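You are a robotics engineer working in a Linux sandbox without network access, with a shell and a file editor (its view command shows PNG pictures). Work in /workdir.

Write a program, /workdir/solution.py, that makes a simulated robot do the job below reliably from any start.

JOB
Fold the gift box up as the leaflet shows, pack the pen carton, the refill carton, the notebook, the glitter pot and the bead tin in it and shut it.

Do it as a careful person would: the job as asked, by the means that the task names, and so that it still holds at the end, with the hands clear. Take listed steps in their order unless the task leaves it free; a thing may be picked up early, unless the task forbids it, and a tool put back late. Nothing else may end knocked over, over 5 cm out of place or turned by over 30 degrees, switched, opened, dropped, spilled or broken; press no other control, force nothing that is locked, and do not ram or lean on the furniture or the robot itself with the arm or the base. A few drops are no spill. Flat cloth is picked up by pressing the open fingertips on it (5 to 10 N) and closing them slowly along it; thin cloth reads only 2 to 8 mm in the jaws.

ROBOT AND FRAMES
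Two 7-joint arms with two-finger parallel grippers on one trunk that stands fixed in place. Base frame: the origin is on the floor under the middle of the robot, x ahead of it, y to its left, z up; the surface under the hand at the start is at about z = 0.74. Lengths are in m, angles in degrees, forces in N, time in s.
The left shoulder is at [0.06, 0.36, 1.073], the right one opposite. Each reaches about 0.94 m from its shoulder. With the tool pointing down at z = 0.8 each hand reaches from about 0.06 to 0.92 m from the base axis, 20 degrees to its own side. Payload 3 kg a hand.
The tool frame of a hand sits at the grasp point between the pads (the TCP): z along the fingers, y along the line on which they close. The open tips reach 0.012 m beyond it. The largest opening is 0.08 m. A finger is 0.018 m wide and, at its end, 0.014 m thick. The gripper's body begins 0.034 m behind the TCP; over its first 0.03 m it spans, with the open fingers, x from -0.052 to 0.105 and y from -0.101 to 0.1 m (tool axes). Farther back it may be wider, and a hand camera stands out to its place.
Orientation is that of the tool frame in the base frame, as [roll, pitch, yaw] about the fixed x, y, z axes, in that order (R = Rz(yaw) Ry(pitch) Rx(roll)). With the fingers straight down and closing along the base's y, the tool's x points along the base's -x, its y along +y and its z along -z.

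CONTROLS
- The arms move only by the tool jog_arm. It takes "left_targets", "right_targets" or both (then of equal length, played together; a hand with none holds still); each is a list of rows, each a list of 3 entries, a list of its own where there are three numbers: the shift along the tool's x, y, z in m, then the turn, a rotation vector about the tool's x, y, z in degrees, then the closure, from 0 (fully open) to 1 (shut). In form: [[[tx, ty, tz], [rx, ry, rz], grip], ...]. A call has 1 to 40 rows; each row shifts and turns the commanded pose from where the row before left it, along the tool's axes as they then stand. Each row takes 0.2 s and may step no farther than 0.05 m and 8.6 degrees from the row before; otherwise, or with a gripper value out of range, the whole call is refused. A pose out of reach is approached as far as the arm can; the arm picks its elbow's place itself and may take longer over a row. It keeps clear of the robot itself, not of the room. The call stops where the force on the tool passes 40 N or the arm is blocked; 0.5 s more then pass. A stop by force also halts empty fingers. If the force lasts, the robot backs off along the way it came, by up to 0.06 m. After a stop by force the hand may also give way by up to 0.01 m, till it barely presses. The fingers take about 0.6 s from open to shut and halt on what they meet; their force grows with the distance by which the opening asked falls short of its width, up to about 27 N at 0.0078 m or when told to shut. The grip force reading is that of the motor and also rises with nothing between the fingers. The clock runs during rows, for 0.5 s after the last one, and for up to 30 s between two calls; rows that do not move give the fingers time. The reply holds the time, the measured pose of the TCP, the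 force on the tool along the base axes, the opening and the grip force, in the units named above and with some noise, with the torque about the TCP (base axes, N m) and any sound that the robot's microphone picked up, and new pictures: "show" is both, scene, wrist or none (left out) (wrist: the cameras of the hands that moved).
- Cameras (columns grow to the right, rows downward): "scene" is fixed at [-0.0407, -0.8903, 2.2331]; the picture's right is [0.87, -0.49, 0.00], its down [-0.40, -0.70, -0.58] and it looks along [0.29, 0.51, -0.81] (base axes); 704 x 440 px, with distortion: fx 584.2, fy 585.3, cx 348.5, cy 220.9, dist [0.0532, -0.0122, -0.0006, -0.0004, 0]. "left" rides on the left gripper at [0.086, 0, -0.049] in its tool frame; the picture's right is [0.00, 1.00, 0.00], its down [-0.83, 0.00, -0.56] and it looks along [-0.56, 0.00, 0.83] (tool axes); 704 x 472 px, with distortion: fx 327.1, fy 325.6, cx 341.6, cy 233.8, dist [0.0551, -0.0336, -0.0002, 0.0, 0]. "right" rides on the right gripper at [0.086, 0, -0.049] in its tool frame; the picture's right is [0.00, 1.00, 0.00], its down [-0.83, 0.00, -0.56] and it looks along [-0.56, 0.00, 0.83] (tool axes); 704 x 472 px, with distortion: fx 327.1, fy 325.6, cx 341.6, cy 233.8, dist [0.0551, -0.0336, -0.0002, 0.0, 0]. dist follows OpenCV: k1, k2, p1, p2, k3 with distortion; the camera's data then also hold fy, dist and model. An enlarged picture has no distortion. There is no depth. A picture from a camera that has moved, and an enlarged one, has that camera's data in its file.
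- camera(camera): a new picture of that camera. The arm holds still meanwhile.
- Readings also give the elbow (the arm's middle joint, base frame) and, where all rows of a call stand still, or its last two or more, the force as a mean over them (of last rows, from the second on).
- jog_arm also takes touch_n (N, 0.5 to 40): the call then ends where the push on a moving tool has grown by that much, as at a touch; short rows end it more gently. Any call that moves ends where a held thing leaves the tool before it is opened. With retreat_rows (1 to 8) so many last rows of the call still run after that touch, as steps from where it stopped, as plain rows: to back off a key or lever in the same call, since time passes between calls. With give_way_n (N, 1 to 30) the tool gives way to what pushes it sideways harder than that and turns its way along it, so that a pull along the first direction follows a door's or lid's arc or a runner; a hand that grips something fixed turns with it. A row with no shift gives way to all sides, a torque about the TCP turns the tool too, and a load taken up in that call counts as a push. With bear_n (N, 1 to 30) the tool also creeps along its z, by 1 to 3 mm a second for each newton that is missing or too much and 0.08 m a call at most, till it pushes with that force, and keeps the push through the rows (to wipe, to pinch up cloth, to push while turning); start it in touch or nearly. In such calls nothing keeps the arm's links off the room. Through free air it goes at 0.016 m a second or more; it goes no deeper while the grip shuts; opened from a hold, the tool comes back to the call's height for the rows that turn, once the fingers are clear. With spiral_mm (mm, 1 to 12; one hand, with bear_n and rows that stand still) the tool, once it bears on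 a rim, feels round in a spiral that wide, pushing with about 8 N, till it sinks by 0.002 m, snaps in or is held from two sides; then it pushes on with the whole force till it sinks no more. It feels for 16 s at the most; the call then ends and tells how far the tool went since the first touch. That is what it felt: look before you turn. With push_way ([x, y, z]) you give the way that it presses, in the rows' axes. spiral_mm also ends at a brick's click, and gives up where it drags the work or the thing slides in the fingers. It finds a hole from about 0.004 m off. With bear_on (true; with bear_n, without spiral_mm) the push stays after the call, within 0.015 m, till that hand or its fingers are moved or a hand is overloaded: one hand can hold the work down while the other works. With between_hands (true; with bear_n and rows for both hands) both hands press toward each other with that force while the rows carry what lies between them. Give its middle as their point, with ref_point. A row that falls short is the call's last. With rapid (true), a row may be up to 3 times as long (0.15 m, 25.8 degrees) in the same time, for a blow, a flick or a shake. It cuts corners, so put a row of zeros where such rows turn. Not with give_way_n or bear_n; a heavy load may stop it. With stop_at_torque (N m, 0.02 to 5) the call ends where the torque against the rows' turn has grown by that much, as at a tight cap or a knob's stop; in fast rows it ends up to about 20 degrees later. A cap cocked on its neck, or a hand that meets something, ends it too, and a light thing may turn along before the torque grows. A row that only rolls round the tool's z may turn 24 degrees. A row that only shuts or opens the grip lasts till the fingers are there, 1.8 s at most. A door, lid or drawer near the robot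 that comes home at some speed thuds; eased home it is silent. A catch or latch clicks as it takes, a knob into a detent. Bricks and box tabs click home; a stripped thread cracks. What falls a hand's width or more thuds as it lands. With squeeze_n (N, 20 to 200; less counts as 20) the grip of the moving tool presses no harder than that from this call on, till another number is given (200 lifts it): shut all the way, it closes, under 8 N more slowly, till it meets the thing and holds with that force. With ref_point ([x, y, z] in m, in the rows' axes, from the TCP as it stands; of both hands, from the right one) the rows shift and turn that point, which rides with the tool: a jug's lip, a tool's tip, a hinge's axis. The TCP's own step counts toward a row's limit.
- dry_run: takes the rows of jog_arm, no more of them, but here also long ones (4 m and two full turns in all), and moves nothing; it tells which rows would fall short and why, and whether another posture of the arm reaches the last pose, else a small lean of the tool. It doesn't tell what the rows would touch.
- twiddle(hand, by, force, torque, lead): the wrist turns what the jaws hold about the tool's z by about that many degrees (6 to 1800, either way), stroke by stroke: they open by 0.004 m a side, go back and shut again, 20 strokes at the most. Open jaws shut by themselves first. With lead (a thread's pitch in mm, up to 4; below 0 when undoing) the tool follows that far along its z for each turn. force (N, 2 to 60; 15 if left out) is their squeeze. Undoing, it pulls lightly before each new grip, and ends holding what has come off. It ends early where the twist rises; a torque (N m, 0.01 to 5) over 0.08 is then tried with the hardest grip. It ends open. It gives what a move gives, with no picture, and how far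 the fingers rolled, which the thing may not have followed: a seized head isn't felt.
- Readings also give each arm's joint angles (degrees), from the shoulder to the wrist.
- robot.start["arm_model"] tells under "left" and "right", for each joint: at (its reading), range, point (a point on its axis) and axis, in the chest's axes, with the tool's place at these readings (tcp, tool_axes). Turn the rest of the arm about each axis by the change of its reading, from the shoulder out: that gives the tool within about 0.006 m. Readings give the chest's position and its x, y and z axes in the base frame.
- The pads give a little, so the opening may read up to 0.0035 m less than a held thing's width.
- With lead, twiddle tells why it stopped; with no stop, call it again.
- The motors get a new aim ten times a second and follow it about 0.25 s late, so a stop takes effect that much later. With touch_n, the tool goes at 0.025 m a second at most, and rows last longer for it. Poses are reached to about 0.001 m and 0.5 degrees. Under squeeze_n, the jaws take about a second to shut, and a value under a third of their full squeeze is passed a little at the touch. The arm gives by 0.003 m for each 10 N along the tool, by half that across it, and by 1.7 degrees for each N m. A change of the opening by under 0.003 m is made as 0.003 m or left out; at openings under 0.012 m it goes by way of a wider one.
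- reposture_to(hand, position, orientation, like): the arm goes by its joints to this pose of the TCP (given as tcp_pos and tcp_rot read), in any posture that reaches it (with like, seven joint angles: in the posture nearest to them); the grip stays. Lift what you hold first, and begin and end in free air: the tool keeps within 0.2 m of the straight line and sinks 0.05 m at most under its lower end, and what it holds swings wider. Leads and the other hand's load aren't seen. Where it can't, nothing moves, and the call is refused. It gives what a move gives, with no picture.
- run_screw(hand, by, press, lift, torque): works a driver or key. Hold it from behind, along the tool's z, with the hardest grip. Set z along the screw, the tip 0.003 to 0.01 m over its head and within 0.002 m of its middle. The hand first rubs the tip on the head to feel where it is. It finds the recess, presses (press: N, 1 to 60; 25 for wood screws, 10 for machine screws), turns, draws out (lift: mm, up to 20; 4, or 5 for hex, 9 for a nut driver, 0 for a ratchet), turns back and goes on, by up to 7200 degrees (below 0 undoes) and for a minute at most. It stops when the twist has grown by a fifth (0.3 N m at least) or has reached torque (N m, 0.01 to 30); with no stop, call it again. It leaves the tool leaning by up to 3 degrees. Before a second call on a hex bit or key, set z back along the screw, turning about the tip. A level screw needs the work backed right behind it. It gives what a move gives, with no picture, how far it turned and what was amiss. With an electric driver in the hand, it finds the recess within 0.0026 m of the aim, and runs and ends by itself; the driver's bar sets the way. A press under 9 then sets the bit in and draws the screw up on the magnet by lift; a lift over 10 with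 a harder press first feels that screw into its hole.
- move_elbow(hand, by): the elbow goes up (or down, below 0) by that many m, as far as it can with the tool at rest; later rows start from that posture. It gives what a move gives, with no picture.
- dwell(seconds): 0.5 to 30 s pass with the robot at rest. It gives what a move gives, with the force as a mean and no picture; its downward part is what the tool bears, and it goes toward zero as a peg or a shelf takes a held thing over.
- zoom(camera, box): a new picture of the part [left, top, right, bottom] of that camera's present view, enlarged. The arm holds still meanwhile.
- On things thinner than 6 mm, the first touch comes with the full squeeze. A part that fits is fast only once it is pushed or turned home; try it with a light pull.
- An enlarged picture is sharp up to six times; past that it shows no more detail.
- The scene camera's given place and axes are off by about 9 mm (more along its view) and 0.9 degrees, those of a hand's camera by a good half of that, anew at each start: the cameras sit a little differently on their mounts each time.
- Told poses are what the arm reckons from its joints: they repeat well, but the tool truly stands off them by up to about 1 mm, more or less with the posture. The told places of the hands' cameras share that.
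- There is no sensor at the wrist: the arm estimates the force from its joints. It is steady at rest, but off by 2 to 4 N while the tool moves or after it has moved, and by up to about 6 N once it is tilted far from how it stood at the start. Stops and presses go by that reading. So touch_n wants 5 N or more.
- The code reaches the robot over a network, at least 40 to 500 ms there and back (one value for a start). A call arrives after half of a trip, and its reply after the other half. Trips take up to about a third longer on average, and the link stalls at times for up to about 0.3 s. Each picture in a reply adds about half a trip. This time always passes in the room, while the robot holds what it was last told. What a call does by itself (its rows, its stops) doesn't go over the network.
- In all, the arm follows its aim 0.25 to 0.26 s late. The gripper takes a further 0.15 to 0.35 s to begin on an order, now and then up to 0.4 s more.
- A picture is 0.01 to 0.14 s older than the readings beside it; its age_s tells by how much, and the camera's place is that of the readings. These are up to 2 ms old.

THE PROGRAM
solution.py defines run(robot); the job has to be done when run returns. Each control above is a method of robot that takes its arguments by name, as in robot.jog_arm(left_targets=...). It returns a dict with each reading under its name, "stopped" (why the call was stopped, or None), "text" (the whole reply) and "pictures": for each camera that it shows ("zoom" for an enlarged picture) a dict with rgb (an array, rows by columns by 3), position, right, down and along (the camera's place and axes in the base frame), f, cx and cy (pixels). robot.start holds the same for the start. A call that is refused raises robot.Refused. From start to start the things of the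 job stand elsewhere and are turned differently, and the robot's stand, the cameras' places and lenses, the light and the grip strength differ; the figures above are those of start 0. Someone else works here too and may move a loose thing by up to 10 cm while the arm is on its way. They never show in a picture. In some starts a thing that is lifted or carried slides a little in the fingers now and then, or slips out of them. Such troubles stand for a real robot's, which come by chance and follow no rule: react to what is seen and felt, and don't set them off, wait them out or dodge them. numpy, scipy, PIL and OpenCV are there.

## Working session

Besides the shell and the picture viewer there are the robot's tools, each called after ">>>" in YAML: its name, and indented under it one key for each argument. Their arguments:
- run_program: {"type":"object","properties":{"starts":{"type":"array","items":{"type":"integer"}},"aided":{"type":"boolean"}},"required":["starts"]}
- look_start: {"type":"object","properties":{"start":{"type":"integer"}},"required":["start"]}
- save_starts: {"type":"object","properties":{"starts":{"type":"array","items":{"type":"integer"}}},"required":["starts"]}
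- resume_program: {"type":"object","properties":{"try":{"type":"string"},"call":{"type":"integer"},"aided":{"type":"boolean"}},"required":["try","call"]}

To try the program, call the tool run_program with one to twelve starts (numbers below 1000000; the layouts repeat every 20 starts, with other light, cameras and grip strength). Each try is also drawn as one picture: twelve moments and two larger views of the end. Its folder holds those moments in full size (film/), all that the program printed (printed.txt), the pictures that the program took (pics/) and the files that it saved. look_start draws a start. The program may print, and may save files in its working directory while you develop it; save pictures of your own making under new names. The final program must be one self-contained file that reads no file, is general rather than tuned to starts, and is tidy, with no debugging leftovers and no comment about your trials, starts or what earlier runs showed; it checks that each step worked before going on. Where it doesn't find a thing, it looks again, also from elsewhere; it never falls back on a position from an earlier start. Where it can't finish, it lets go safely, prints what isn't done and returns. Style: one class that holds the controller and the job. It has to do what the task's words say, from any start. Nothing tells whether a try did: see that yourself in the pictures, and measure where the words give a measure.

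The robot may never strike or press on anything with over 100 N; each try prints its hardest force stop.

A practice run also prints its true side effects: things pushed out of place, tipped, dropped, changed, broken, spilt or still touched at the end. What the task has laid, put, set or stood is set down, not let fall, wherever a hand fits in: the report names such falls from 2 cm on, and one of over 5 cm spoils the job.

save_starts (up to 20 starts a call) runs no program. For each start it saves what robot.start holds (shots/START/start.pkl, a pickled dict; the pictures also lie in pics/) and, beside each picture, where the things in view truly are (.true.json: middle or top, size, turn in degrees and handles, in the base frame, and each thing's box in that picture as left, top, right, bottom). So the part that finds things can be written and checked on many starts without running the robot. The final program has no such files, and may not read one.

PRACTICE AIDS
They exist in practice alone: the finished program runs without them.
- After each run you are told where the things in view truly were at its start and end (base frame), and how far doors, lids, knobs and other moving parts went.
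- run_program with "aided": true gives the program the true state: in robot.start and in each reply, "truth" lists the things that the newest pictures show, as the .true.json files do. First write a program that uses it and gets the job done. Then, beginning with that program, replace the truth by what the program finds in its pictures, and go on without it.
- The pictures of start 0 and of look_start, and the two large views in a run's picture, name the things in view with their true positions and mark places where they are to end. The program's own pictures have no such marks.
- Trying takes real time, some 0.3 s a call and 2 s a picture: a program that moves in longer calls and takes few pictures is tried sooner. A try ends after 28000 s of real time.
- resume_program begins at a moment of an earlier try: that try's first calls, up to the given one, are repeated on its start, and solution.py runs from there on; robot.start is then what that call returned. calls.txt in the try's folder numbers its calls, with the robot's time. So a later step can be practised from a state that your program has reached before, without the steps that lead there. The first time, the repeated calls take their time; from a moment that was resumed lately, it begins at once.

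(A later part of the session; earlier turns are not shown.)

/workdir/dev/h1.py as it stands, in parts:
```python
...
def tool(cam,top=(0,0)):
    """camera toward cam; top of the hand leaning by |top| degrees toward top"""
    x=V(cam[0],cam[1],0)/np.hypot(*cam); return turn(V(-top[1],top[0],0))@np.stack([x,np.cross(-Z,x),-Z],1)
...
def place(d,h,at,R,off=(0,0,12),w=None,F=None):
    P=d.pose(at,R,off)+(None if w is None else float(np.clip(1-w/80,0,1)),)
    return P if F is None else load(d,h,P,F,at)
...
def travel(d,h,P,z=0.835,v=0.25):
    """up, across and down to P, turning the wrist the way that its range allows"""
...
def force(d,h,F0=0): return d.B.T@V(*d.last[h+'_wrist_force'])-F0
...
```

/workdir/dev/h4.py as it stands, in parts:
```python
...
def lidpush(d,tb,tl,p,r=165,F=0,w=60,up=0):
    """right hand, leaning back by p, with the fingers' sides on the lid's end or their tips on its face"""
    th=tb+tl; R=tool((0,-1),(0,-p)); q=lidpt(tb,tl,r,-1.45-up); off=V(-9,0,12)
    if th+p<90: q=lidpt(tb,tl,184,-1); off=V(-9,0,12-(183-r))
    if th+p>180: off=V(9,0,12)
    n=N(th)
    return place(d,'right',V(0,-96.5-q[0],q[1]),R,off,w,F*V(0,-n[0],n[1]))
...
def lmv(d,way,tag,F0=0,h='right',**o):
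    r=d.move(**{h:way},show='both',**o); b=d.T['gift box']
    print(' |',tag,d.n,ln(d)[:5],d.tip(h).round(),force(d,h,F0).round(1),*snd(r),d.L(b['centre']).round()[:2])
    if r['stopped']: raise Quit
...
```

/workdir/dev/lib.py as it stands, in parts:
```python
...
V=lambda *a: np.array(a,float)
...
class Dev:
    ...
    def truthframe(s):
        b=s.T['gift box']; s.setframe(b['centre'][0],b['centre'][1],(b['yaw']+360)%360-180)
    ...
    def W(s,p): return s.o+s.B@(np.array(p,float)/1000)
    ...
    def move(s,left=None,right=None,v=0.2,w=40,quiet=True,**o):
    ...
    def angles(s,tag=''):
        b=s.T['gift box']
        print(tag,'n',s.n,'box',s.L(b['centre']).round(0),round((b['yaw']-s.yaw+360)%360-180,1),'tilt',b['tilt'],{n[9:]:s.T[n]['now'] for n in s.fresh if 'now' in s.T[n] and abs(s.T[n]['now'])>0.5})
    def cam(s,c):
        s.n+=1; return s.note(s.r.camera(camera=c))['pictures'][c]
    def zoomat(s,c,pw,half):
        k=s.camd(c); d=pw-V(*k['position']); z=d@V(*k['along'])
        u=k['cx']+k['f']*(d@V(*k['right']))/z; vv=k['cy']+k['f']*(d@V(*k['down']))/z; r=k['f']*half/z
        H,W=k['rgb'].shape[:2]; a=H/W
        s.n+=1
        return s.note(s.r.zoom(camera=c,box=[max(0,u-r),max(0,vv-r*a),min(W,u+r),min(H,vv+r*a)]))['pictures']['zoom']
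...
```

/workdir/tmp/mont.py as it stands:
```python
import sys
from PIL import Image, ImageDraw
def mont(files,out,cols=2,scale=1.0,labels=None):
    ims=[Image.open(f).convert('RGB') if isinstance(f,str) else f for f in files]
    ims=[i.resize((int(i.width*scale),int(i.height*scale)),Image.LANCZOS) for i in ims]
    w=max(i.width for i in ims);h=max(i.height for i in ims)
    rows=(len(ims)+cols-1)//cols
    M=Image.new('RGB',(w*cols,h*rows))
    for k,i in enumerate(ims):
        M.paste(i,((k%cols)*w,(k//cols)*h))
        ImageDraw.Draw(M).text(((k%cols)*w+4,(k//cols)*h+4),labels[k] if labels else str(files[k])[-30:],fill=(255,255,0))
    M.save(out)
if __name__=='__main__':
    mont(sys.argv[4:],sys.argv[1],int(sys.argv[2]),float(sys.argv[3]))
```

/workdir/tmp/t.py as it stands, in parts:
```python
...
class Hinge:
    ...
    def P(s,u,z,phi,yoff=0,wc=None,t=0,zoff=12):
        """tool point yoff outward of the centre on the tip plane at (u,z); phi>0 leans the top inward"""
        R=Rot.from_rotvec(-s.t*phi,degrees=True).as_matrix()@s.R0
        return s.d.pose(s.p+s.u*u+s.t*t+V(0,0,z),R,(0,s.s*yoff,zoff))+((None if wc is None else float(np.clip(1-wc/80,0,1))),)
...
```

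```bash
cd /workdir; cat dev/h1.py
```

```text
Z=V(0,0,1); SH={'left':V(.06,.36,0),'right':V(.06,-.36,0)}; SG={'left':1,'right':-1}; OTHER={'left':'right','right':'left'}
def U(a): return V(np.cos(np.radians(a)),np.sin(np.radians(a)))
def N(a): return U(a+90)
def edge(L,th): return V(0,1.45)+L*U(th)-1.45*N(th)
def ang(d,name): return d.T.get('gift box '+name,{'now':0})['now']
def turn(v): return Rot.from_rotvec(v,degrees=True).as_matrix()
def tool(cam,top=(0,0)):
    """camera toward cam; top of the hand leaning by |top| degrees toward top"""
    x=V(cam[0],cam[1],0)/np.hypot(*cam); return turn(V(-top[1],top[0],0))@np.stack([x,np.cross(-Z,x),-Z],1)
def jac(d,h):
    m=d.model[h]; q=d.last[h+'_joint angles']; P=np.array(m['point']); A=np.array(m['axis']); t=np.array(m['tcp'])
    for i in range(7):
        R=Rot.from_rotvec(A[i]*np.radians(q[i]-m['at'][i])).as_matrix()
        P[i+1:]=(P[i+1:]-P[i])@R.T+P[i]; A[i+1:]=A[i+1:]@R.T; t=R@(t-P[i])+P[i]
    return np.vstack([np.cross(A,t-P).T,A.T])
def load(d,h,pose,F,at,M=(0,0,0)):
    p,R=pose[:2]; F=d.B@V(*F); W=np.r_[F,np.cross(d.W(at)-p,F)+d.B@V(*M)]; J=jac(d,h)
    e=J@(V(.5,.5,.5,.5,1.4,1.4,1.4)/1000*(J.T@W)); e[:3]+=R@(V(.145,.145,.29)/1000*(R.T@F)); e[3:]+=np.radians(1.7)*W[3:]
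    return (p+e[:3],Rot.from_rotvec(e[3:]).as_matrix()@R)+tuple(pose[2:])
def place(d,h,at,R,off=(0,0,12),w=None,F=None):
    P=d.pose(at,R,off)+(None if w is None else float(np.clip(1-w/80,0,1)),)
    return P if F is None else load(d,h,P,F,at)
def split(h,p,R):
    a=np.cross(Z,-R[:,2]); s=np.linalg.norm(a); tilt=a/max(s,1e-9)*np.degrees(np.arctan2(s,-R[2,2])); x=turn(-tilt)@R[:,0]
    az=np.degrees(np.arctan2(*(p-SH[h])[1::-1])); q7=(SG[h]*(np.degrees(np.arctan2(x[1],x[0]))-az-180)+225)%360-225
    return tilt,az+180+SG[h]*q7
def travel(d,h,P,z=0.835,v=0.25):
    """up, across and down to P, turning the wrist the way that its range allows"""
    p0,R0=d.cmd[h]; p1,R1=P[:2]; t0,y0=split(h,p0,R0); t1,y1=split(h,p1,R1); way=[]
    a=V(p0[0],p0[1],max(p0[2],z)); b=V(p1[0],p1[1],max(p1[2],z))
    if a[2]>p0[2]+1e-4: way.append((a,R0))
    n=int(max(np.linalg.norm(b-a)/0.045,np.hypot(y1-y0,np.linalg.norm(t1-t0))/8))+1
    for k in np.arange(1,n+1)/n: way.append((a+(b-a)*k,turn(t0+(t1-t0)*k)@tool(U(y0+(y1-y0)*k)),P[2]))
    n=int(np.ceil((b[2]-p1[2])/0.015))
    return d.move(**{h:way+way[-1:]+[(p1+(b-p1)*k/n,R1,P[2]) for k in range(n-1,0,-1) if k<5]+[P]},v=v,w=42)
def park(d,h):
    travel(d,h,(V(0.40,0.36,0.98) if h=='left' else V(0.40,-0.50,0.98),tool(U(180)),None))
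def force(d,h,F0=0): return d.B.T@V(*d.last[h+'_wrist_force'])-F0
def hold(d,h,p,cam,top=(0,0),w=80,F=31,z=0.835):
    R=tool(cam,top); low=R.T@-Z; off=V(9*np.sign(round(low[0],3)),(w/2+14)*np.sign(round(low[1],3)),12)
    P=lambda z,F=None:place(d,h,V(p[0],p[1],z),R,off,w,F)
    travel(d,h,P(12),z=z); F0=force(d,h)
    d.move(**{h:[P(3.2),P(3.2,(0,0,-F*0.8))]},v=0.02); f=force(d,h,F0)[2]
    d.move(**{h:[P(3.2,(0,0,-(F*1.8-f)))]},v=0.02); print(' hold %.0f'%f,force(d,h,F0).round(),end='')
    d.held=(h,P)
def unhold(d,z=150):
    h,P=d.held; d.move(**{h:[P(6)]},v=0.03); d.move(**{h:[P(z)]})
class Pad:
    def __init__(s,d,h,p,u,cam):
        s.d,s.h=d,h; s.p=V(p[0],p[1],0); s.u=V(u[0],u[1],0); s.cam=cam; s.s=np.sign(tool(cam)[:,1]@s.u); s.c=tool(cam)[:,0]
    def __call__(s,uz,F=None,w=80,lean=0,y=None,x=0,pitch=0,yaw=0):
        """pad corner x (toward the camera) at uz; pitch lowers the camera side, yaw brings the camera side inward"""
        at=s.p+s.u*uz[0]+Z*uz[1]+s.c*x
        R=turn(np.cross(s.u,s.c)*yaw)@turn(np.cross(Z,s.c)*pitch)@tool(s.cam,s.u[:2]*lean)
        return place(s.d,s.h,at,R,(x,s.s*(w/2 if y is None else y),12),w,None if F is None else s.u*F[0]+Z*F[1])
    def uz(s,y,x=0):
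        p,R=s.d.meas(s.h); q=s.d.L(p+R@V(x,s.s*y,12)/1000)-s.p; return V(q@s.u,q[2])
    def f(s,F0): F=force(s.d,s.h,F0); return V(F@s.u,F[2]).round(1)
def lift(d,A,L,push=9,th1=36,name=None,dbg=False,w=80):
    h=A.h; k=dict(w=w,lean=2.1,x=-8.5,yaw=-5); F0=0; PM=16
    def mv(way,tag=None,**o):
        r=d.move(**{h:way},**o,**({'show':'scene'} if tag and dbg else {}))
        if tag and dbg: print(' |',tag,A.uz(w/2,-8.5).round(1),A.uz(w/2,8.5)[1].round(1),A.f(F0),ang(d,name),end='')
    travel(d,h,A((L+3,8),**k)); F0=force(d,h)
    mv([A((L+3,0.6),**k),A((L+3,0.4),(0,-5),**k)],v=0.015); z0=A.uz(w/2,-8.5)[1]; dz=z0-0.1
    mv([A((L+3,dz),(0,-1),**k),A((L,dz),(0,-1),**k),A((L,dz),(-push*.7,-2),**k)],v=0.01); u,z=A.uz(w/2,-8.5); f=A.f(F0)[0]
    L2=u+0.04*f; print(' z0 %.1f z %.1f u %.1f f %.1f'%(z0,z,u-L,f),end='')
    way=[A((L2,dz),(-push,-1),**k)]
    for p in np.arange(2,PM+1,2): rise=17*np.sin(np.radians(p))+0.4; way.append(A((L2-rise**2/2/L,dz+rise),(-push,rise/6),**k,pitch=p))
    mv(way,'pitch',v=0.02,w=12)
    E=V(L2-0.3,dz+rise); F=(-push,0.8); th=np.degrees(rise/L); drop=rise-dz-0.4
    k.update(pitch=PM,yaw=0); way=[A(E,F,**k)]; E=V(E[0],dz+0.4); k.update(x=8.5,yaw=5)
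    mv(way+[A(E,F,**k)],'yaw',w=20)
    way=[A(edge(L2,t)-V(0,drop),(-push*0.85,min(t/8,2.5)),**k) for t in np.arange(430/L,th1+1,3)]
    mv(way,'top',v=0.03)
    th=0.6*(th1-14); mv([A(edge(L2,t)-V(0,drop),(-push*(t-th)/(th1-th),0),**k) for t in np.linspace(th1,th,5)[1:]]+[A(edge(L2+5,th),**k),A((L2+5,40),**k)],v=0.05,show='scene')
    b=d.T['gift box']; print(' rest',ang(d,name),d.L(b['centre']).round()[:2],np.round(d.last[h+'_joint angles']))
def sweep(d,A0,L,th0,th1,name=None,extra=0.016):
    A=lambda *a,**k:A0(*a,pitch=16,**k); A.h=A0.h; A.f=A0.f
    h=A.h; mv=lambda way,**o:d.move(**{h:way},**o); E=edge(L,th0); z0=max(6.2,E[1]-9); gap=E[1]-z0
    travel(d,h,A((E[0]+4,z0)),z=0.78); F0=force(d,h); way=[]
    M=lambda th:(min(0.012*(th-th0),0.19)+extra*max(0,th-134))*1000
    for th in np.arange(th0,88,5):
        E=edge(L,th); T=M(th)/L; H=T/(U(th)[1]+0.35*U(th)[0]); way.append(A((E[0],min(E[1]-gap,L-10)),(-H,0.35*H*(th<65))))
    for th in np.r_[np.arange(92,th1-3,6),th1]: way.append(A(edge(L-10,th),M(th)/(L-10)*N(th),x=8.5))
    mv(way,v=0.05,show='wrist'); print(' top',ang(d,name),A.f(F0),[ang(d,name[:-4]+e+' ear') for e in('front','back')],end=''); d.note(d.r.dwell(seconds=5)); d.n+=1
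    r=0.6*(th1-14); E=edge(L,min(r,88))
    mv([A(edge(L-10,th),x=8.5) for th in np.arange(th1-10,90,-10)]+[A((E[0]+5,L-10)),A((E[0]+5,62))],v=0.1,show='both')
    b=d.T['gift box']; print(' rest',ang(d,name),d.L(b['centre']).round()[:2],round((b['yaw']-d.yaw+360)%360-180))
def frame(d): d.cam('scene'); d.truthframe()
def rest(d,h,y=190): travel(d,h,place(d,h,(0,SG[h]*y,110),tool((0,SG[h]),(0,10*SG[h]))))
def side(d,sx,push=11,dbg=False):
    name='left side' if sx>0 else 'right side'; print(name,end=''); h='right' if sx>0 else 'left'; o=OTHER[h]
    frame(d); hold(d,o,(22*sx,68*SG[o]),(0,SG[o]),(0,19*SG[o]))
    for k in range(5):
        A=Pad(d,h,(91.5*sx,66*SG[h]),(sx,0),(0,SG[h]))
        if ang(d,name)>6: break
        lift(d,A,47.5,push,name=name,dbg=dbg); d.truthframe()
    else: raise Quit
    d.move(**{h:[A((55,40),pitch=16)]})
    unhold(d,12); hold(d,o,(-16*sx,66*SG[o]),(0,SG[o]),z=0.765)
    sweep(d,A,47.5,ang(d,name),148,name); rest(d,h); unhold(d,70); rest(d,o)
def ear(d,h,sx,sy,psi1=160,skip=0,dwell=4):
    nm=('left ' if sx>0 else 'right ')+('front' if sy>0 else 'back')+' ear'; sd='left side' if sx>0 else 'right side'
    sg=np.radians(86); er=V(sx*np.cos(sg),0,np.sin(sg)); n=V(-sx*np.sin(sg),0,np.cos(sg)); Y=V(0,sy,0)
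    h0=V(91.5*sx,93.3*sy,1.45); zt=15; w=50; pts=[]; R=tool((0,sy),(0,12*sy)); s=np.sign(R[0,1]*sx)
    C=[R@V(a*9,s*(w/2+b),-z)+V(0,0,zt) for a in(-1,1) for b,z in((0,0),(0,16),(14,0),(22,32))]
    for psi in np.radians(np.r_[-36,np.arange(-24,psi1,12),psi1]):
        e=np.cos(psi)*Y+np.sin(psi)*n; m=np.sin(psi)*Y-np.cos(psi)*n
        mid=h0+20*er+38*e; mh=V(m[0],m[1],0)/np.linalg.norm(m[:2])
        c=V(mid[0]-sx*(w/2+7),mid[1],0); c+=mh*(1.45-min((c+k-h0)@m for k in C))/(mh@m); pts.append(c+V(0,0,zt))
    P=lambda p,z=0:place(d,h,p+V(0,0,z),R,w=w)
    travel(d,h,P(pts[skip]),z=0.815); F0=force(d,h); log=[]
    for a,b in((skip+1,12),(12,99)):
        d.move(**{h:[P(p) for p in pts[a:b]]},v=0.08,show='wrist'); log.append((ang(d,nm),ang(d,sd),force(d,h,F0).round().tolist()))
    if dwell: d.note(d.r.dwell(seconds=dwell)); d.n+=1
    d.move(**{h:[P(p) for p in pts[-2:7:-1]]+[P(pts[8],48)]},v=0.12,show='wrist')
    print(nm,log,'->',ang(d,nm))
def ears(d):
    for sy,h in((-1,'right'),(1,'left')):
        o=OTHER[h]; frame(d); hold(d,o,(0,70*SG[o]),(0,SG[o]),F=18)
        for sx in(-1,1): ear(d,h,sx,sy)
        if sy>0:
            for sx in(-1,1): seat(d,h,sx)
        rest(d,h); unhold(d,70); rest(d,o)
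def seat(d,h,sx):
    name='left side' if sx>0 else 'right side'; A=Pad(d,h,(91.5*sx,66*SG[h]),(sx,0),(0,SG[h])); P=lambda u,z=36,F=None:A((u,z),F,pitch=10); a=ang(d,name)
    travel(d,h,P(24),z=0.815); F0=force(d,h); d.move(**{h:[P(1.5,F=(-3,0))]},v=0.05,show='wrist'); print(name,a,ang(d,name),A.f(F0),end=' ')
    d.move(**{h:[P(24),P(24,62)]},v=0.06,show='wrist'); print(ang(d,name))
```

```bash
cd /workdir; cat dev/h2.py dev/h4.py
```

```text
FW=('front wall','wall top','inner wall','right side','left side','right front ear','left front ear')
def fw(d): return [ang(d,n) if 'gift box '+n in d.fresh else None for n in FW]
def snd(r): return [l for l in r['text'].split('\n') if not l.startswith(('left_','right_','chest','time_s','truth','pictures')) and ('sound' in l or 'click' in l or 'hear' in l)]
def chain(t1,rho,r,n=-1.45):
    """point on the outer face of the inner wall, r from its crease"""
    return V(0,1.45)+48.2*U(t1)+6.5*U(t1+rho*0.55)+r*U(t1+rho)+n*N(t1+rho)
def roll(d,h,cam,th0,dbg=True):
    A=Pad(d,h,(0,96.5),(0,1),cam); w=48; F0=0
    C=lambda uz,F=None:A(uz,F,w=w,y=-(w/2+14))
    def mv(way,tag,**o):
        r=d.move(**{h:way},show='wrist' if dbg else 'none',**o)
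        print(' |',tag,fw(d),A.uz(0).round(1),A.f(F0),d.last[h+'_width'],snd(r))
        if r['stopped']: raise Quit
    E=chain(th0,0,45.3); travel(d,h,C((E[0]+9,E[1]-12)),z=0.80); F0=force(d,h)
    up=[C(chain(t,(t-th0)/5,45.3)+V(3,-12)) for t in np.arange(th0,56,6)]+[C(chain(*q),(-2,0)) for q in((62,14,32),(70,14,31),(78,14,30),(85,14,30))]
    mv(up,'up',v=0.08); d.note(d.r.dwell(seconds=4)); d.n+=1
    mv([C(chain(t,4,32)) for t in(75,65,55,47)]+[C((85,80))],'free',v=0.08)
    t0=ang(d,'front wall')
    T=lambda uz,lean,F=None:A(uz,F,w=w,y=-(w/2+7),lean=lean)
    mv([T((85,100),20),T(chain(t0,2.6,53,0),28)],'over',v=0.08)
    mv([T(chain(t0,2.6,45.3,0),28),T(chain(t0+2,8,45.3,0),28,-9*U(55))],'on',v=0.02)
    mv([T(chain(t,r,45.3,0),l,-f*U(90-a)) for t,r,l,f,a in((t0+4,13,28,9,34),(60,20,27,8,33),(65,30,23,7,26),(70,40,19,6,20))],'c',v=0.04)
    mv([T(chain(t,r,45.3),l,-f*U(90-a)) for t,r,l,f,a in((75,50,14,5,14),(80,60,9,5,9),(84,70,4,5,5),(86,80,0,5,2))],'d',v=0.04)
    B=lambda u,z,w,F=None:A((u,z),F,w=w,y=-w/2)
    mv([B(-38,55,w,(0,-6)),B(-37,49,w,(0,-6)),B(-35.5,43,w,(0,-6))],'e',v=0.04)
    w=40; mv([B(-35,42,48,(0,-6))[:2]+(1-w/80,),B(-34.5,41,44,(0,-6))[:2]+(1-w/80,),B(-34,40,w,(0,-6)),B(-33,32,w,(0,-5))],'f',v=0.04)
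    M=lambda u,z,w,F=None:A((u,z),F,w=w,y=0)
    mv([M(-10,26,32),M(-7,18,24)],'g',v=0.04)
    mv([M(-4,14,16)]*3,'h')
    mv([M(-3.25,14,4)]*4,'i')
    mv([M(-3.25,14,30)]*3,'j')
    mv([M(-3.25,70,30)],'k')
LN=('back wall','lid','lid flap','right lid wing','left lid wing','right back ear')
def ln(d): return [ang(d,n) if 'gift box '+n in d.fresh else None for n in LN]
def repost(d,h,P,like=None):
    like=like or ([-14,10,0,120,0,55,-13] if h=='left' else [10,10,0,120,0,55,13])
    r=d.note(d.r.reposture_to(hand=h,position=P[0].tolist(),orientation=Rot.from_matrix(P[1]).as_euler('xyz',degrees=True).tolist(),like=like)); d.n+=1; d.cmd[h]=d.meas(h)
    print('repost',np.round(r[h+'_joint angles']))
def lidpt(tb,tl,r=183.1,n=0): return V(0,1.45)+48*U(tb)+r*U(tb+tl)+n*N(tb+tl)
def lidpush(d,tb,tl,p,r=165,F=0,w=60,up=0):
    """right hand, leaning back by p, with the fingers' sides on the lid's end or their tips on its face"""
    th=tb+tl; R=tool((0,-1),(0,-p)); q=lidpt(tb,tl,r,-1.45-up); off=V(-9,0,12)
    if th+p<90: q=lidpt(tb,tl,184,-1); off=V(-9,0,12-(183-r))
    if th+p>180: off=V(9,0,12)
    n=N(th)
    return place(d,'right',V(0,-96.5-q[0],q[1]),R,off,w,F*V(0,-n[0],n[1]))
def wing(d,sx,th1=130):
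    name='left lid wing' if sx>0 else 'right lid wing'; print(name,end=''); h='right'
    frame(d); hold(d,'left',(10*sx,-168),(0,1),(0,19),z=0.80)
    for k in range(5):
        A=Pad(d,h,(87*sx,-290),(sx,0),(0,-1))
        if ang(d,name)>6: break
        lift(d,A,39.5,11,th1=40,name=name); d.truthframe()
    else: raise Quit
    d.move(**{h:[A((50,40),pitch=16)]})
    unhold(d,12); hold(d,'left',(-16*sx,-168),(0,1),(0,10),z=0.765)
    sweep(d,A,39.5,ang(d,name),th1,name,0); unhold(d,12)
def flap(d,th1=145):
    name='lid flap'; h='right'; print(name,end=''); L=40.1
    frame(d); hold(d,'left',(0,-180),(0,1),(0,10),z=0.765)
    for k in range(5):
        A=Pad(d,h,(0,-327.6),(0,-1),(-1,0))
        if ang(d,name)>6: break
        lift(d,A,L,11,th1=44,name=name,w=50); d.truthframe()
    else: raise Quit
    R=tool((0,-1),(0,-14)); P=lambda uz,F=(0,0):place(d,h,V(0,-327.6-uz[0],uz[1]),R,(-9,0,12),50,V(0,-F[0],F[1]))
    th0=ang(d,name); E=edge(L,th0); z0=max(5.6,E[1]-9); gap=E[1]-z0; back=gap*np.tan(np.radians(14))
    travel(d,h,P((E[0]+3,z0)),z=0.80); F0=force(d,h); way=[]; M=lambda th:min(0.012*(th-th0),0.18)*1000
    for th in np.arange(th0,88,5):
        E=edge(L,th); T=M(th)/L; H=T/(U(th)[1]+0.35*U(th)[0]); z=min(E[1]-gap,L-10); way.append(P((E[0]-max(E[1]-z,0)*0.25*(th<75),z),(-H,0.35*H*(th<65))))
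    for th in np.r_[np.arange(92,th1-3,6),th1]: way.append(P(edge(L-10,th),M(th)/(L-10)*N(th)))
    d.move(**{h:way},v=0.05,show='wrist'); print(' top',ang(d,name),force(d,h,F0).round(),end=''); d.note(d.r.dwell(seconds=4)); d.n+=1
    d.move(**{h:[P(edge(L-10,th)) for th in np.arange(th1-10,90,-10)]+[P((12,L-10)),P((12,70))]},v=0.1,show='both'); print(' rest',ang(d,name),'n',d.n)
def drag(d,dx,dy,dyaw,y=20):
    P=lambda z,w:place(d,'left',(-92,y,z),tool((0,1)),w=w)
    travel(d,'left',P(24,30)); d.move(left=[P(24,0)]*4); p,R=d.cmd['left']; Q=rz(dyaw); way=[]
    q=d.o+d.B@V(dx,dy,0)/1000+Q@(p-d.o); d.move(left=[(q,Q@R)],v=0.05,w=12); d.move(left=[(q,Q@R,0.75)]*3+[(q+V(0,0,0.05),Q@R)],v=0.1,show='wrist')
    e=(d.o+d.B@V(dx,dy,0)/1000,d.yaw+dyaw); d.truthframe(); print(' dragged',d.L(e[0]).round(),e[1]-d.yaw)
def lmv(d,way,tag,F0=0,h='right',**o):
    r=d.move(**{h:way},show='both',**o); b=d.T['gift box']
    print(' |',tag,d.n,ln(d)[:5],d.tip(h).round(),force(d,h,F0).round(1),*snd(r),d.L(b['centre']).round()[:2])
    if r['stopped']: raise Quit
def lidup(d,f=88):
    h='right'; A=Pad(d,h,(0,-96.5),(0,-1),(-1,0))
    def G(t,w,up=0):
        tl=min(t/2,22); return A(lidpt(t-tl,tl)+(22+up)*U(t+f),w=w,y=0,lean=-(t+f-90))
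    travel(d,h,G(0,30)); F0=force(d,h); d.move(right=[G(0,0)]*4)
    lmv(d,[G(t,0) for t in range(4,49,4)],'lift',F0,v=0.1); d.note(d.r.dwell(seconds=3)); d.n+=1
    lmv(d,[G(t,0) for t in(40,32,24,18)]+[G(18,40)]*3+[G(18,40,40)],'free',F0,v=0.1)
    lean=lambda t:np.interp(t,[8,50,90],[10,35,40])
    P=lidpush(d,6,6,10); travel(d,h,(P[0]+d.B@V(0,-0.015,0),)+P[1:],z=0.87); F0=force(d,h)
    lmv(d,[lidpush(d,t,np.interp(t,[6,22],[6,22]),lean(t),F=1) for t in np.arange(6,87,4)],'up',F0,v=0.1)
    d.note(d.r.dwell(seconds=4)); d.n+=1
    lmv(d,[lidpush(d,t,np.interp(t,[45,85],[5,20]),lean(t),F=0) for t in np.arange(80,30,-6)],'back',F0,v=0.1)
def close(d):
    R=tool((0,1),(0,40)); P=lambda z,F=None,y=97:place(d,'left',V(0,y,z),R,(9,0,12),80,F)
    travel(d,'left',P(60),z=0.86); G0=force(d,'left'); d.move(left=[P(51),P(51,(0,0,-14))],v=0.02); print(force(d,'left',G0).round(),d.tip('left').round(1))
    lean=lambda t:np.interp(t,[8,50,90,130,180],[10,35,40,25,0]); F0=force(d,'right')
    S=lambda tb,tl,**k:lidpush(d,tb,tl,min(lean(tb+tl),179-tb-tl),**k)
    lmv(d,[S(t,np.interp(t,[35,50],[9,20])) for t in np.arange(35,88,4)]+[S(90,t) for t in(24,28,32)],'32',F0,v=0.1)
    for ts in((36,40,44,48),(52,56,60),(64,68,72),(75,78,80)): lmv(d,[S(90,t,F=2) for t in ts],ts[-1],F0,v=0.05)
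    d.move(left=[P(52),P(58,y=105),P(75,y=150)],v=0.05)
    lmv(d,[S(90,t,F=3) for t in(83,86,89)],89,F0,v=0.03); lmv(d,[S(90,91,F=10)],91,F0,v=0.03); d.note(d.r.dwell(seconds=4)); d.n+=1
    lmv(d,[S(90,90,up=15)],'off',F0,v=0.03); lmv(d,[S(90,90,up=80)],'off',F0); d.note(d.r.dwell(seconds=10)); d.n+=1; d.zoomat('left',d.W((0,80,50)),0.12); d.snap('end',(0,0,30),0.2)
```

View /workdir/runs/080_start8/film.png

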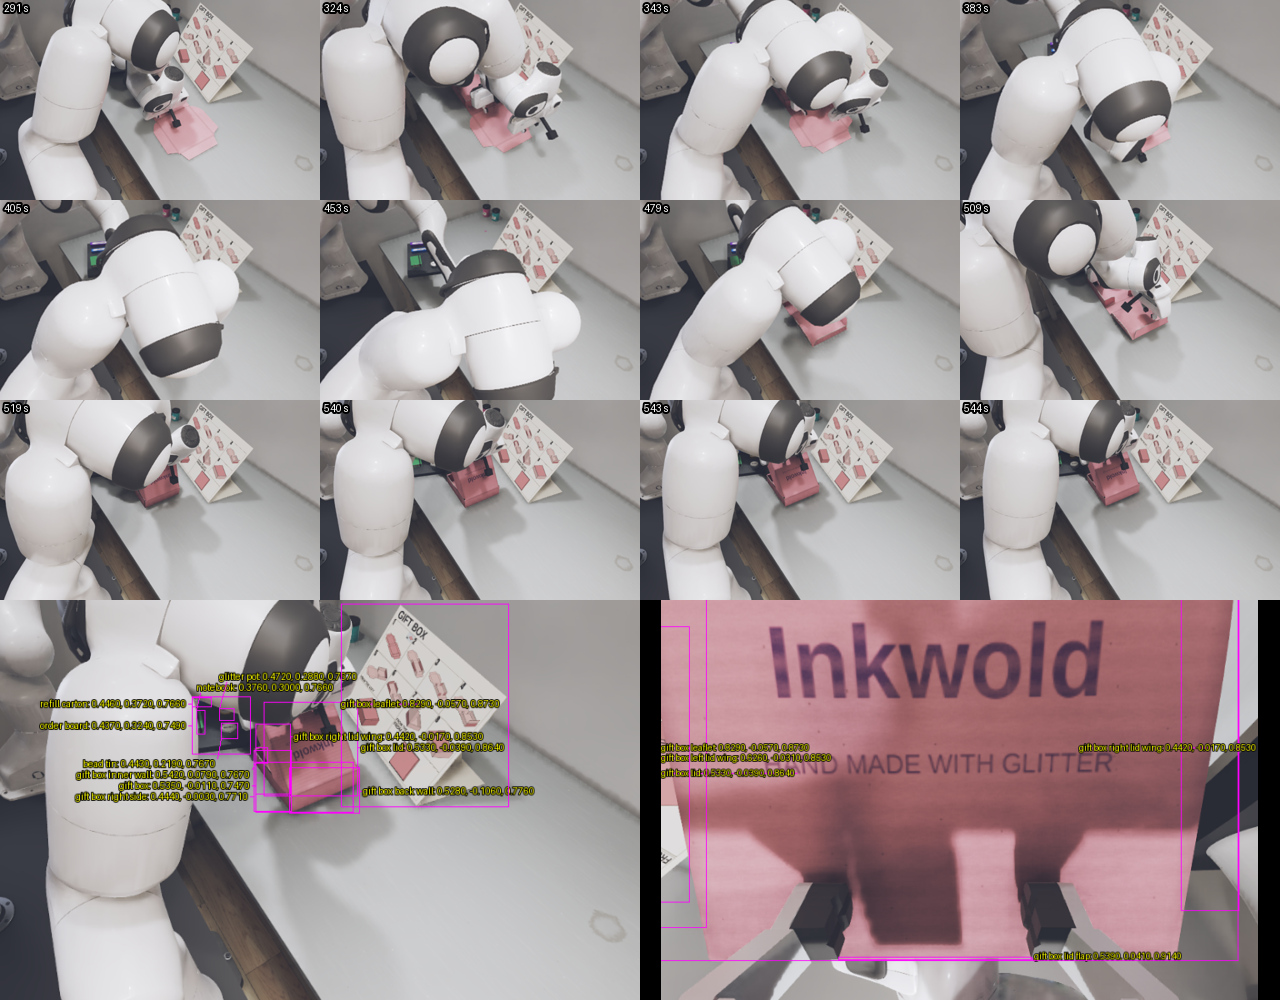

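```bash
cd /workdir; ls runs/080_start8/pics | tail -12; cat runs/080_start8/printed.txt | tail -22; cat runs/080_start8/solution.py | sed -n '/^def main/,$p'; cat runs/071_start8/solution.py | sed -n '/^def main/,$p'; cat runs/071_start8/printed.txt
```

```text
327_right.json
327_right.png
327_scene.json
327_scene.png
328_right.json
328_right.png
328_scene.json
328_scene.png
329_right.json
329_right.png
329_scene.json
329_scene.png
 hold 15 [ 1. -1. 18.]right back ear [(96.9, 89.8, [-0.0, 2.0, -0.0]), (166.3, 89.8, [1.0, -0.0, 0.0])] -> 97.1
left back ear [(96.0, 88.8, [1.0, -0.0, 2.0]), (166.7, 88.7, [-0.0, -2.0, 1.0])] -> 97.3
 | lift 17 [26.0, 22.0, 88.2, 75.7, 77.1] [  -0. -246.  174.] [-1.6 -0.5  2.9] [0. 0.]
 | free 19 [6.4, 6.2, 87.7, 75.6, 77.1] [  -0. -300.  125.] [-0.5  0.2  0.6] [0. 0.]
 | up 21 [85.1, 24.0, 87.7, 75.6, 77.1] [  1. -55. 199.] [-0.3 -1.8 -1.4] [0. 0.]
 | back 23 [36.7, 9.3, 87.7, 75.6, 77.1] [   1. -285.  116.] [-1.2 -1.3 -0.6] [0. 0.]
n 25
[ 1.  2. 14.] [ 0.1 89.8 56.9]
 | 32 28 [90.8, 31.5, 87.7, 75.6, 77.1] [  1. -18. 184.] [ 0.5 -0.2  0.7] [-1. -0.]
 | 48 29 [91.0, 41.9, 87.7, 72.6, 76.2] [  1.  15. 170.] [ -8.8 -16.3  34.4] [-0.  1.]
  call 30 stopped in row 2 (right hand):  at 53 N 
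 | 60 30 [91.1, 41.4, 87.7, 72.7, 75.9] [  4.  17. 172.] [ 0.7 -2.5  5.2] [2. 2.]
def main(robot):
    d=Dev(robot,(0.533,-0.013,-5)); d.cam('left'); d.truthframe()
    hold(d,'left',(0,50),(0,1),F=18)
    for sx in(-1,1): ear(d,'right',sx,-1,skip=7)
    lidup(d); unhold(d,70); print('n',d.n); close(d)
def main(robot):
    d=Dev(robot,(0.546,-0.078,-16)); h='right'; F0=force(d,h); d.cam('left'); d.truthframe(); t0=d.tip(h)
    def mv(way,tag,**o):
        r=d.move(**{h:way},show='both',**o)
        print(' |',tag,d.n,ln(d),d.tip(h).round(1),force(d,h,F0).round(1),snd(r),d.T['gift box']['tilt'],d.L(d.T['gift box']['centre']).round(),d.L(d.T['gift box lid']['centre']).round())
        if r['stopped']: raise Quit
    R=tool((0,1),(0,40)); P=lambda z,F=None,y=97:place(d,'left',V(0,y,z),R,(9,0,12),80,F)
    d.move(left=[P(75,y=140),P(54,y=110),P(53)],v=0.05); d.move(left=[P(51,(0,0,-8))],v=0.02)
    p,R0=d.cmd[h]; Q=lambda dz,dy=0:(p+d.B@V(0,dy,dz)/1000,R0)
    mv([Q(-8,2)],1,v=0.02); mv([Q(-16,3.5)],2,v=0.02)
    d.move(left=[P(58,y=105),P(75,y=170)],v=0.05)
    for dz in(-24,-32,-38,-42,-46): mv([Q(dz,5)],dz,v=0.02)
    d.note(d.r.dwell(seconds=4)); d.n+=1
    mv([Q(-30,5)],'up',v=0.02); mv([Q(40,5)],'up',v=0.05); d.note(d.r.dwell(seconds=4)); d.n+=1
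    d.zoomat('left',d.W((0,80,50)),0.12); d.snap('end',(0,0,30),0.2)
 | 1 4 [90.7, 76.3, 102.9, 101.7, 95.6, None] [ 1.7 37.9 83.5] [-0.4 -0.  -0.3] [] 0 [0. 0. 1.] [-0. -6. 70.]
 | 2 5 [90.6, 79.8, 103.3, 101.7, 95.6, None] [ 2.1 39.  75.8] [-0.5 -0.2 -0.4] [] 0 [-1. -1.  1.] [-0. -6. 65.]
 | -24 7 [90.7, 83.3, 96.7, 101.7, 95.6, None] [ 2.4 40.7 67.9] [-0.9 -0.2 -0.2] [] 0 [0. 0. 1.] [-1. -5. 59.]
 | -32 8 [90.7, 87.1, 96.7, 101.7, 95.6, None] [ 1.9 41.3 59.6] [-2.3  0.8  0. ] [] 0 [0. 0. 1.] [-1. -5. 53.]
 | -38 9 [90.7, 89.5, 96.7, 101.7, 95.6, None] [ 1.8 40.4 54. ] [-1.   0.   0.4] [] 0 [-1. -1.  1.] [-1. -5. 49.]
 | -42 10 [90.7, 91.1, 96.7, 101.7, 95.6, None] [ 1.7 40.5 50.2] [-2.4 -0.9  0.8] [] 0 [-1. -1.  1.] [-1. -5. 47.]
 | -46 11 [90.7, 91.4, 96.7, 101.7, 95.6, None] [ 2.  40.3 49.4] [-3.2 -1.9  7.8] [] 0 [-1. -1.  1.] [-1. -5. 46.]
 | up 13 [89.1, 87.4, 96.7, 101.7, 95.6, None] [ 2.3 40.5 62.4] [-1.   0.3 -0.7] [] 0 [-1. -1.  1.] [ 0. -7. 55.]
 | up 14 [83.7, 67.0, 96.6, 101.7, 95.6, None] [  1.9  40.6 131.6] [-1.4 -1.2 -1.4] [] 0 [-1.  2.  1.] [ -1. -20.  94.]
end n 18 box [-1.  2.  1.] 0.0 tilt 0 {'lid flap': 96.6, 'lid': 67.1, 'wall top': 81.2, 'front wall': 89.5, 'inner wall': 97.8, 'left lid wing': 95.5, 'right lid wing': 101.7, 'right front ear': 89.6, 'left side': 89.6, 'right side': 89.6}
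```

```bash
cd /workdir; cat dev/h1.py dev/h2.py dev/h4.py - <<'EOF' | sh dev/mk.sh
def main(robot):
    d=Dev(robot,(0.533,-0.013,-5)); d.cam('left'); d.truthframe()
    # left camera looks at the near side from -X
    R=tool((-1,0),(-20,0)); travel(d,'left',place(d,'left',V(-130,20,90),R),z=0.9)
    lean=lambda t:np.interp(t,[8,50,90,130,180],[10,35,40,25,0]); F0=force(d,'right')
    S=lambda tb,tl,**k:lidpush(d,tb,tl,min(lean(tb+tl),179-tb-tl),**k)
    lmv(d,[S(t,np.interp(t,[35,50],[9,20])) for t in np.arange(35,88,4)]+[S(90,t) for t in(24,28)],'28',F0,v=0.1)
    for t in (32,36,39,42):
        lmv(d,[S(90,t)],t,F0,v=0.03); d.zoomat('scene',d.W((-90,-70,60)),0.08); d.angles()
EOF
```

```text
(no output)
```

>>> resume_program:
  try: "080_start8"
  call: 268
  aided: true

```text
start 8: the program ran to its end; ended at 546 s after 12 calls; force stops 0; side effects: gift box lid is still touched; picture: runs/081_start8/film.png
truly, at the start (base frame, m): gift box middle [0.529, -0.111, 0.741], turned 164.0 degrees; pen carton middle [0.477, 0.421, 0.768], turned -24.0 degrees; gift box inside top [0.529, -0.113, 0.743], turned 164.0 degrees; refill carton middle [0.446, 0.372, 0.766], turned -22.0 degrees; notebook middle [0.376, 0.3, 0.766], turned -18.0 degrees; glitter pot middle [0.472, 0.288, 0.767], turned -22.0 degrees; bead tin middle [0.443, 0.219, 0.767], turned -22.0 degrees; order board middle [0.437, 0.324, 0.749], turned -22.0 degrees; gift box front wall middle [0.563, 0.005, 0.741], turned to -0.0 degrees (shut 90.0, open 0.0); gift box wall top middle [0.571, 0.031, 0.741], turned to -0.0 degrees (shut 90.0, open 0.0); gift box inner wall middle [0.579, 0.057, 0.741], turned to 0.0 degrees (shut 90.0, open 0.0); gift box left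 front ear middle [0.675, -0.026, 0.741], turned to -0.0 degrees (shut 90.0, open 0.0); gift box right front ear middle [0.453, 0.039, 0.741], turned to -0.0 degrees (shut 90.0, open 0.0); gift box leaflet middle [0.829, -0.057, 0.873], turned -102.0 degrees; gift box left side middle [0.64, -0.144, 0.741], turned to 0.0 degrees (shut 90.0, open 0.0); gift box right side middle [0.418, -0.078, 0.741], turned to 0.0 degrees (shut 90.0, open 0.0)
truly, at the end (base frame, m): gift box middle [0.539, 0.054, 0.741], turned 175.0 degrees; gift box lid middle [0.534, -0.012, 0.876], turned to 18.4 degrees (shut 90.0, open 0.0); gift box right lid wing middle [0.444, 0.014, 0.873], turned to 75.6 degrees (shut 90.0, open 0.0); gift box right side middle [0.448, 0.062, 0.766], turned to 89.7 degrees (shut 90.0, open 0.0); gift box left lid wing middle [0.626, -0.001, 0.873], turned to 77.1 degrees (shut 90.0, open 0.0); gift box right back ear middle [0.467, -0.03, 0.766], turned to 96.9 degrees (shut 90.0, open 0.0); gift box back wall middle [0.531, -0.042, 0.766], turned to 90.6 degrees (shut 90.0, open 0.0); gift box left back ear middle [0.597, -0.041, 0.766], turned to 97.1 degrees (shut 90.0, open 0.0); gift box left side middle [0.631, 0.047, 0.766], turned to 88.8 degrees (shut 90.0, open 0.0); gift box wall top middle [0.547, 0.147, 0.79], turned to 81.0 degrees (shut 90.0, open 0.0); gift box inner wall middle [0.547, 0.144, 0.767], turned to 98.0 degrees (shut 90.0, open 0.0); gift box front wall middle [0.547, 0.151, 0.766], turned to 89.5 degrees (shut 90.0, open 0.0); gift box leaflet middle [0.829, -0.057, 0.873], turned -102.0 degrees; order board middle [0.437, 0.324, 0.749], turned -22.0 degrees
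truly, parts that move: gift box front wall turns from 90 (shut) to 0 (open) degrees: -0 at the start, -0 to 89.5 on the way, 89.5 at the end; gift box wall top turns from 90 (shut) to 0 (open) degrees: -0 at the start, -0 to 81 on the way, 81 at the end; gift box inner wall turns from 90 (shut) to 0 (open) degrees: 0 at the start, 0 to 98 on the way, 98 at the end; gift box left front ear turns from 90 (shut) to 0 (open) degrees: -0 at the start, -0 to 89.6 on the way, 89.6 at the end; gift box right front ear turns from 90 (shut) to 0 (open) degrees: -0 at the start, -0 to 89.6 on the way, 89.6 at the end; gift box left side turns from 90 (shut) to 0 (open) degrees: 0 at the start, 0 to 88.8 on the way, 88.8 at the end; gift box right side turns from 90 (shut) to 0 (open) degrees: 0 at the start, 0 to 89.8 on the way, 89.7 at the end; gift box lid flap turns from 90 (shut) to 0 (open) degrees: 87.5 at the start, 87.5 to 88.2 on the way, 87.7 at the end
 | 28 3 [80.3, 16.8, None, 75.6, 77.1] [ -0. -28. 192.] [-0.4 -0.6 -0.7] [ 1. 67.]
 | 32 4 [83.1, 17.2, None, 75.6, 77.1] [ -0. -19. 186.] [-0.3 -0.5 -0.8] [ 1. 67.]
 n 6 box [ 1. 67.  1.] 0.0 tilt 0 {'lid': 17.2, 'right lid wing': 75.6, 'right side': 89.7, 'left lid wing': 77.1, 'right back ear': 96.9, 'back wall': 83.1, 'left back ear': 97.1, 'wall top': 81.0, 'inner wall': 98.0, 'front wall': 89.5, 'left side': 88.7}
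 | 36 7 [86.1, 17.8, None, 75.6, 77.1] [  0.  -9. 180.] [-0.1 -0.1 -0.6] [ 1. 67.]
 n 8 box [ 1. 67.  2.] 0.0 tilt 0 {'lid': 17.8, 'right lid wing': 75.6, 'right side': 89.7, 'left lid wing': 77.1, 'right back ear': 96.9, 'back wall': 86.2, 'left back ear': 97.1, 'wall top': 81.0, 'inner wall': 98.0, 'left side': 88.8, 'front wall': 89.5}
 | 39 9 [88.6, 17.8, None, 75.6, 77.1] [ -0.  -2. 175.] [0.3 0.1 0.5] [ 1. 67.]
 n 10 box [ 1. 67.  1.] 0.0 tilt 0 {'lid': 17.8, 'right lid wing': 75.6, 'right side': 89.7, 'left lid wing': 77.1, 'right back ear': 96.9, 'back wall': 88.6, 'left back ear': 97.1, 'left side': 88.8, 'wall top': 81.0, 'inner wall': 98.0, 'front wall': 89.5}
 | 42 11 [90.7, 18.4, None, 75.6, 77.1] [  0.   4. 170.] [-1.   0.2 -0.6] [ 1. 67.]
 n 12 box [ 1. 67.  1.] 0.0 tilt 0 {'lid': 18.4, 'right lid wing': 75.6, 'right side': 89.7, 'left lid wing': 77.1, 'right back ear': 96.9, 'back wall': 90.7, 'left back ear': 97.1, 'left side': 88.8, 'wall top': 81.0, 'inner wall': 98.0, 'front wall': 89.5}
```

```bash
cd /workdir; cat dev/h1.py dev/h2.py dev/h4.py - <<'EOF' | sh dev/mk.sh
def main(robot):
    d=Dev(robot,(0.533,-0.013,-5)); d.cam('left'); d.truthframe()
    R=tool((0,1),(0,40)); P=lambda z,F=None,y=97:place(d,'left',V(0,y,z),R,(9,0,12),80,F)
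    travel(d,'left',P(60),z=0.86); G0=force(d,'left'); d.move(left=[P(51),P(51,(0,0,-14))],v=0.02)
    lean=lambda t:np.interp(t,[8,50,90,130,180],[10,35,40,25,0]); F0=force(d,'right')
    S=lambda tb,tl,**k:lidpush(d,tb,tl,min(lean(tb+tl),179-tb-tl),**k)
    lmv(d,[S(t,np.interp(t,[35,50],[9,20])) for t in np.arange(35,88,4)]+[S(90,t) for t in(24,28)],'28',F0,v=0.1)
    for t in (32,36,39,42,44):
        lmv(d,[S(90,t)],t,F0,v=0.03); d.zoomat('scene',d.W((-90,-70,60)),0.08); d.zoomat('left',d.W((-90,-70,60)),0.05); d.angles()
EOF
```

```text
(no output)
```

>>> resume_program:
  try: "080_start8"
  call: 268
  aided: true

```text
start 8: the program ran to its end; ended at 548 s after 20 calls; force stops 0; side effects: gift box roll is still touched; gift box lid is still touched; picture: runs/082_start8/film.png
truly, at the start (base frame, m): gift box middle [0.529, -0.111, 0.741], turned 164.0 degrees; pen carton middle [0.477, 0.421, 0.768], turned -24.0 degrees; gift box inside top [0.529, -0.113, 0.743], turned 164.0 degrees; refill carton middle [0.446, 0.372, 0.766], turned -22.0 degrees; notebook middle [0.376, 0.3, 0.766], turned -18.0 degrees; glitter pot middle [0.472, 0.288, 0.767], turned -22.0 degrees; bead tin middle [0.443, 0.219, 0.767], turned -22.0 degrees; order board middle [0.437, 0.324, 0.749], turned -22.0 degrees; gift box front wall middle [0.563, 0.005, 0.741], turned to -0.0 degrees (shut 90.0, open 0.0); gift box wall top middle [0.571, 0.031, 0.741], turned to -0.0 degrees (shut 90.0, open 0.0); gift box inner wall middle [0.579, 0.057, 0.741], turned to 0.0 degrees (shut 90.0, open 0.0); gift box left front ear middle [0.675, -0.026, 0.741], turned to -0.0 degrees (shut 90.0, open 0.0); gift box right front ear middle [0.453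, 0.039, 0.741], turned to -0.0 degrees (shut 90.0, open 0.0); gift box leaflet middle [0.829, -0.057, 0.873], turned -102.0 degrees; gift box left side middle [0.64, -0.144, 0.741], turned to 0.0 degrees (shut 90.0, open 0.0); gift box right side middle [0.418, -0.078, 0.741], turned to 0.0 degrees (shut 90.0, open 0.0)
truly, at the end (base frame, m): gift box middle [0.533, -0.013, 0.742], turned 175.0 degrees; gift box inside top [0.532, -0.014, 0.744], turned 175.0 degrees; notebook middle [0.376, 0.3, 0.766], turned -18.0 degrees; glitter pot middle [0.472, 0.288, 0.767], turned -22.0 degrees; bead tin middle [0.443, 0.219, 0.767], turned -22.0 degrees; gift box wall top middle [0.54, 0.081, 0.79], turned to 81.1 degrees (shut 90.0, open 0.0); gift box inner wall middle [0.54, 0.077, 0.767], turned to 98.0 degrees (shut 90.0, open 0.0); gift box front wall middle [0.541, 0.084, 0.766], turned to 89.5 degrees (shut 90.0, open 0.0); gift box lid flap middle [0.536, 0.031, 0.912], turned to 87.7 degrees (shut 90.0, open 0.0); gift box lid middle [0.53, -0.046, 0.858], turned to 41.6 degrees (shut 90.0, open 0.0); gift box right lid wing middle [0.439, -0.023, 0.848], turned to 73.0 degrees (shut 90.0, open 0.0); gift box left lid wing middle [0.622, -0.038, 0.848], turned to 76.7 degrees (shut 90.0, open 0.0); gift box right side middle [0.441, -0.005, 0.767], turned to 88.7 degrees (shut 90.0, open 0.0); gift box left side middle [0.624, -0.02, 0.767], turned to 88.7 degrees (shut 90.0, open 0.0); gift box back wall middle [0.525, -0.108, 0.767], turned to 90.9 degrees (shut 90.0, open 0.0); gift box right back ear middle [0.46, -0.096, 0.768], turned to 99.0 degrees (shut 90.0, open 0.0)
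truly, parts that move: gift box front wall turns from 90 (shut) to 0 (open) degrees: -0 at the start, -0 to 89.5 on the way, 89.5 at the end; gift box wall top turns from 90 (shut) to 0 (open) degrees: -0 at the start, -0 to 81.1 on the way, 81.1 at the end; gift box inner wall turns from 90 (shut) to 0 (open) degrees: 0 at the start, 0 to 98 on the way, 98 at the end; gift box left front ear turns from 90 (shut) to 0 (open) degrees: -0 at the start, -0 to -0 on the way, -0 at the end; gift box right front ear turns from 90 (shut) to 0 (open) degrees: -0 at the start, -0 to -0 on the way, -0 at the end; gift box left side turns from 90 (shut) to 0 (open) degrees: 0 at the start, 0 to 88.8 on the way, 88.7 at the end; gift box right side turns from 90 (shut) to 0 (open) degrees: 0 at the start, 0 to 89.7 on the way, 88.7 at the end; gift box lid flap turns from 90 (shut) to 0 (open) degrees: 87.7 at the start, 87.7 to 87.7 on the way, 87.7 at the end
 | 28 4 [90.8, 26.5, 87.7, 75.6, 77.1] [ -0. -29. 192.] [ 0.3 -1.8  0.4] [1. 0.]
 | 32 5 [90.8, 30.6, 87.7, 75.6, 77.1] [ -0. -19. 187.] [ 0.9 -1.3  0.2] [1. 0.]
 n 8 box [1. 0. 2.] 0.0 tilt 0 {'wall top': 81.1, 'inner wall': 98.0, 'front wall': 89.5, 'lid flap': 87.7, 'lid': 30.8, 'right lid wing': 75.6, 'left lid wing': 77.1, 'right side': 89.7, 'left side': 88.8, 'back wall': 90.8, 'right back ear': 97.0, 'left back ear': 97.3}
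 | 36 9 [90.8, 34.8, 87.7, 75.6, 77.1] [ -1. -10. 180.] [0.3 0.  0.9] [1. 0.]
 n 11 box [1. 0. 2.] 0.0 tilt 0 {'wall top': 81.1, 'inner wall': 98.0, 'front wall': 89.5, 'lid flap': 87.7, 'lid': 34.8, 'right lid wing': 75.6, 'left lid wing': 77.1, 'right side': 89.7, 'left side': 88.8, 'back wall': 90.8, 'right back ear': 97.0, 'left back ear': 97.3}
 | 39 12 [90.8, 37.9, 87.7, 75.6, 77.1] [ -0.  -2. 175.] [-0.1 -1.8  0.1] [1. 0.]
 n 14 box [1. 0. 2.] 0.0 tilt 0 {'wall top': 81.1, 'inner wall': 98.0, 'front wall': 89.5, 'lid flap': 87.7, 'lid': 37.9, 'right lid wing': 75.6, 'left lid wing': 77.1, 'right side': 89.7, 'left side': 88.8, 'back wall': 90.8, 'right back ear': 97.0, 'left back ear': 97.3}
 | 42 15 [90.8, 40.9, 87.7, 75.6, 77.1] [ -0.   5. 170.] [ 0.1 -2.   0.5] [1. 0.]
 n 17 box [1. 0. 2.] 0.0 tilt 0 {'wall top': 81.1, 'inner wall': 98.0, 'front wall': 89.5, 'lid flap': 87.7, 'lid': 40.9, 'right lid wing': 75.6, 'left lid wing': 77.1, 'right side': 89.7, 'left side': 88.8, 'back wall': 90.8, 'right back ear': 97.0}
 | 44 18 [90.8, 41.6, 87.7, 73.7, 76.9] [ -0.   7. 169.] [-1.3 -5.2  7.5] [1. 0.]
 n 20 box [1. 0. 2.] 0.0 tilt 1 {'wall top': 81.1, 'inner wall': 98.0, 'front wall': 89.5, 'lid flap': 87.7, 'lid': 41.6, 'right lid wing': 73.0, 'left lid wing': 76.8, 'right side': 88.7, 'left side': 88.7, 'back wall': 90.9, 'right back ear': 99.0}
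```

```bash
cd /workdir; ls runs/082_start8/pics/*zoom*.png; f=$(ls runs/082_start8/pics/*zoom*.png | tail -4); python tmp/mont.py tmp/m.png 2 1 $f
```

```text
runs/082_start8/pics/335_zoom.png
runs/082_start8/pics/336_zoom.png
runs/082_start8/pics/338_zoom.png
runs/082_start8/pics/339_zoom.png
runs/082_start8/pics/341_zoom.png
runs/082_start8/pics/342_zoom.png
runs/082_start8/pics/344_zoom.png
runs/082_start8/pics/345_zoom.png
runs/082_start8/pics/347_zoom.png
runs/082_start8/pics/348_zoom.png
```

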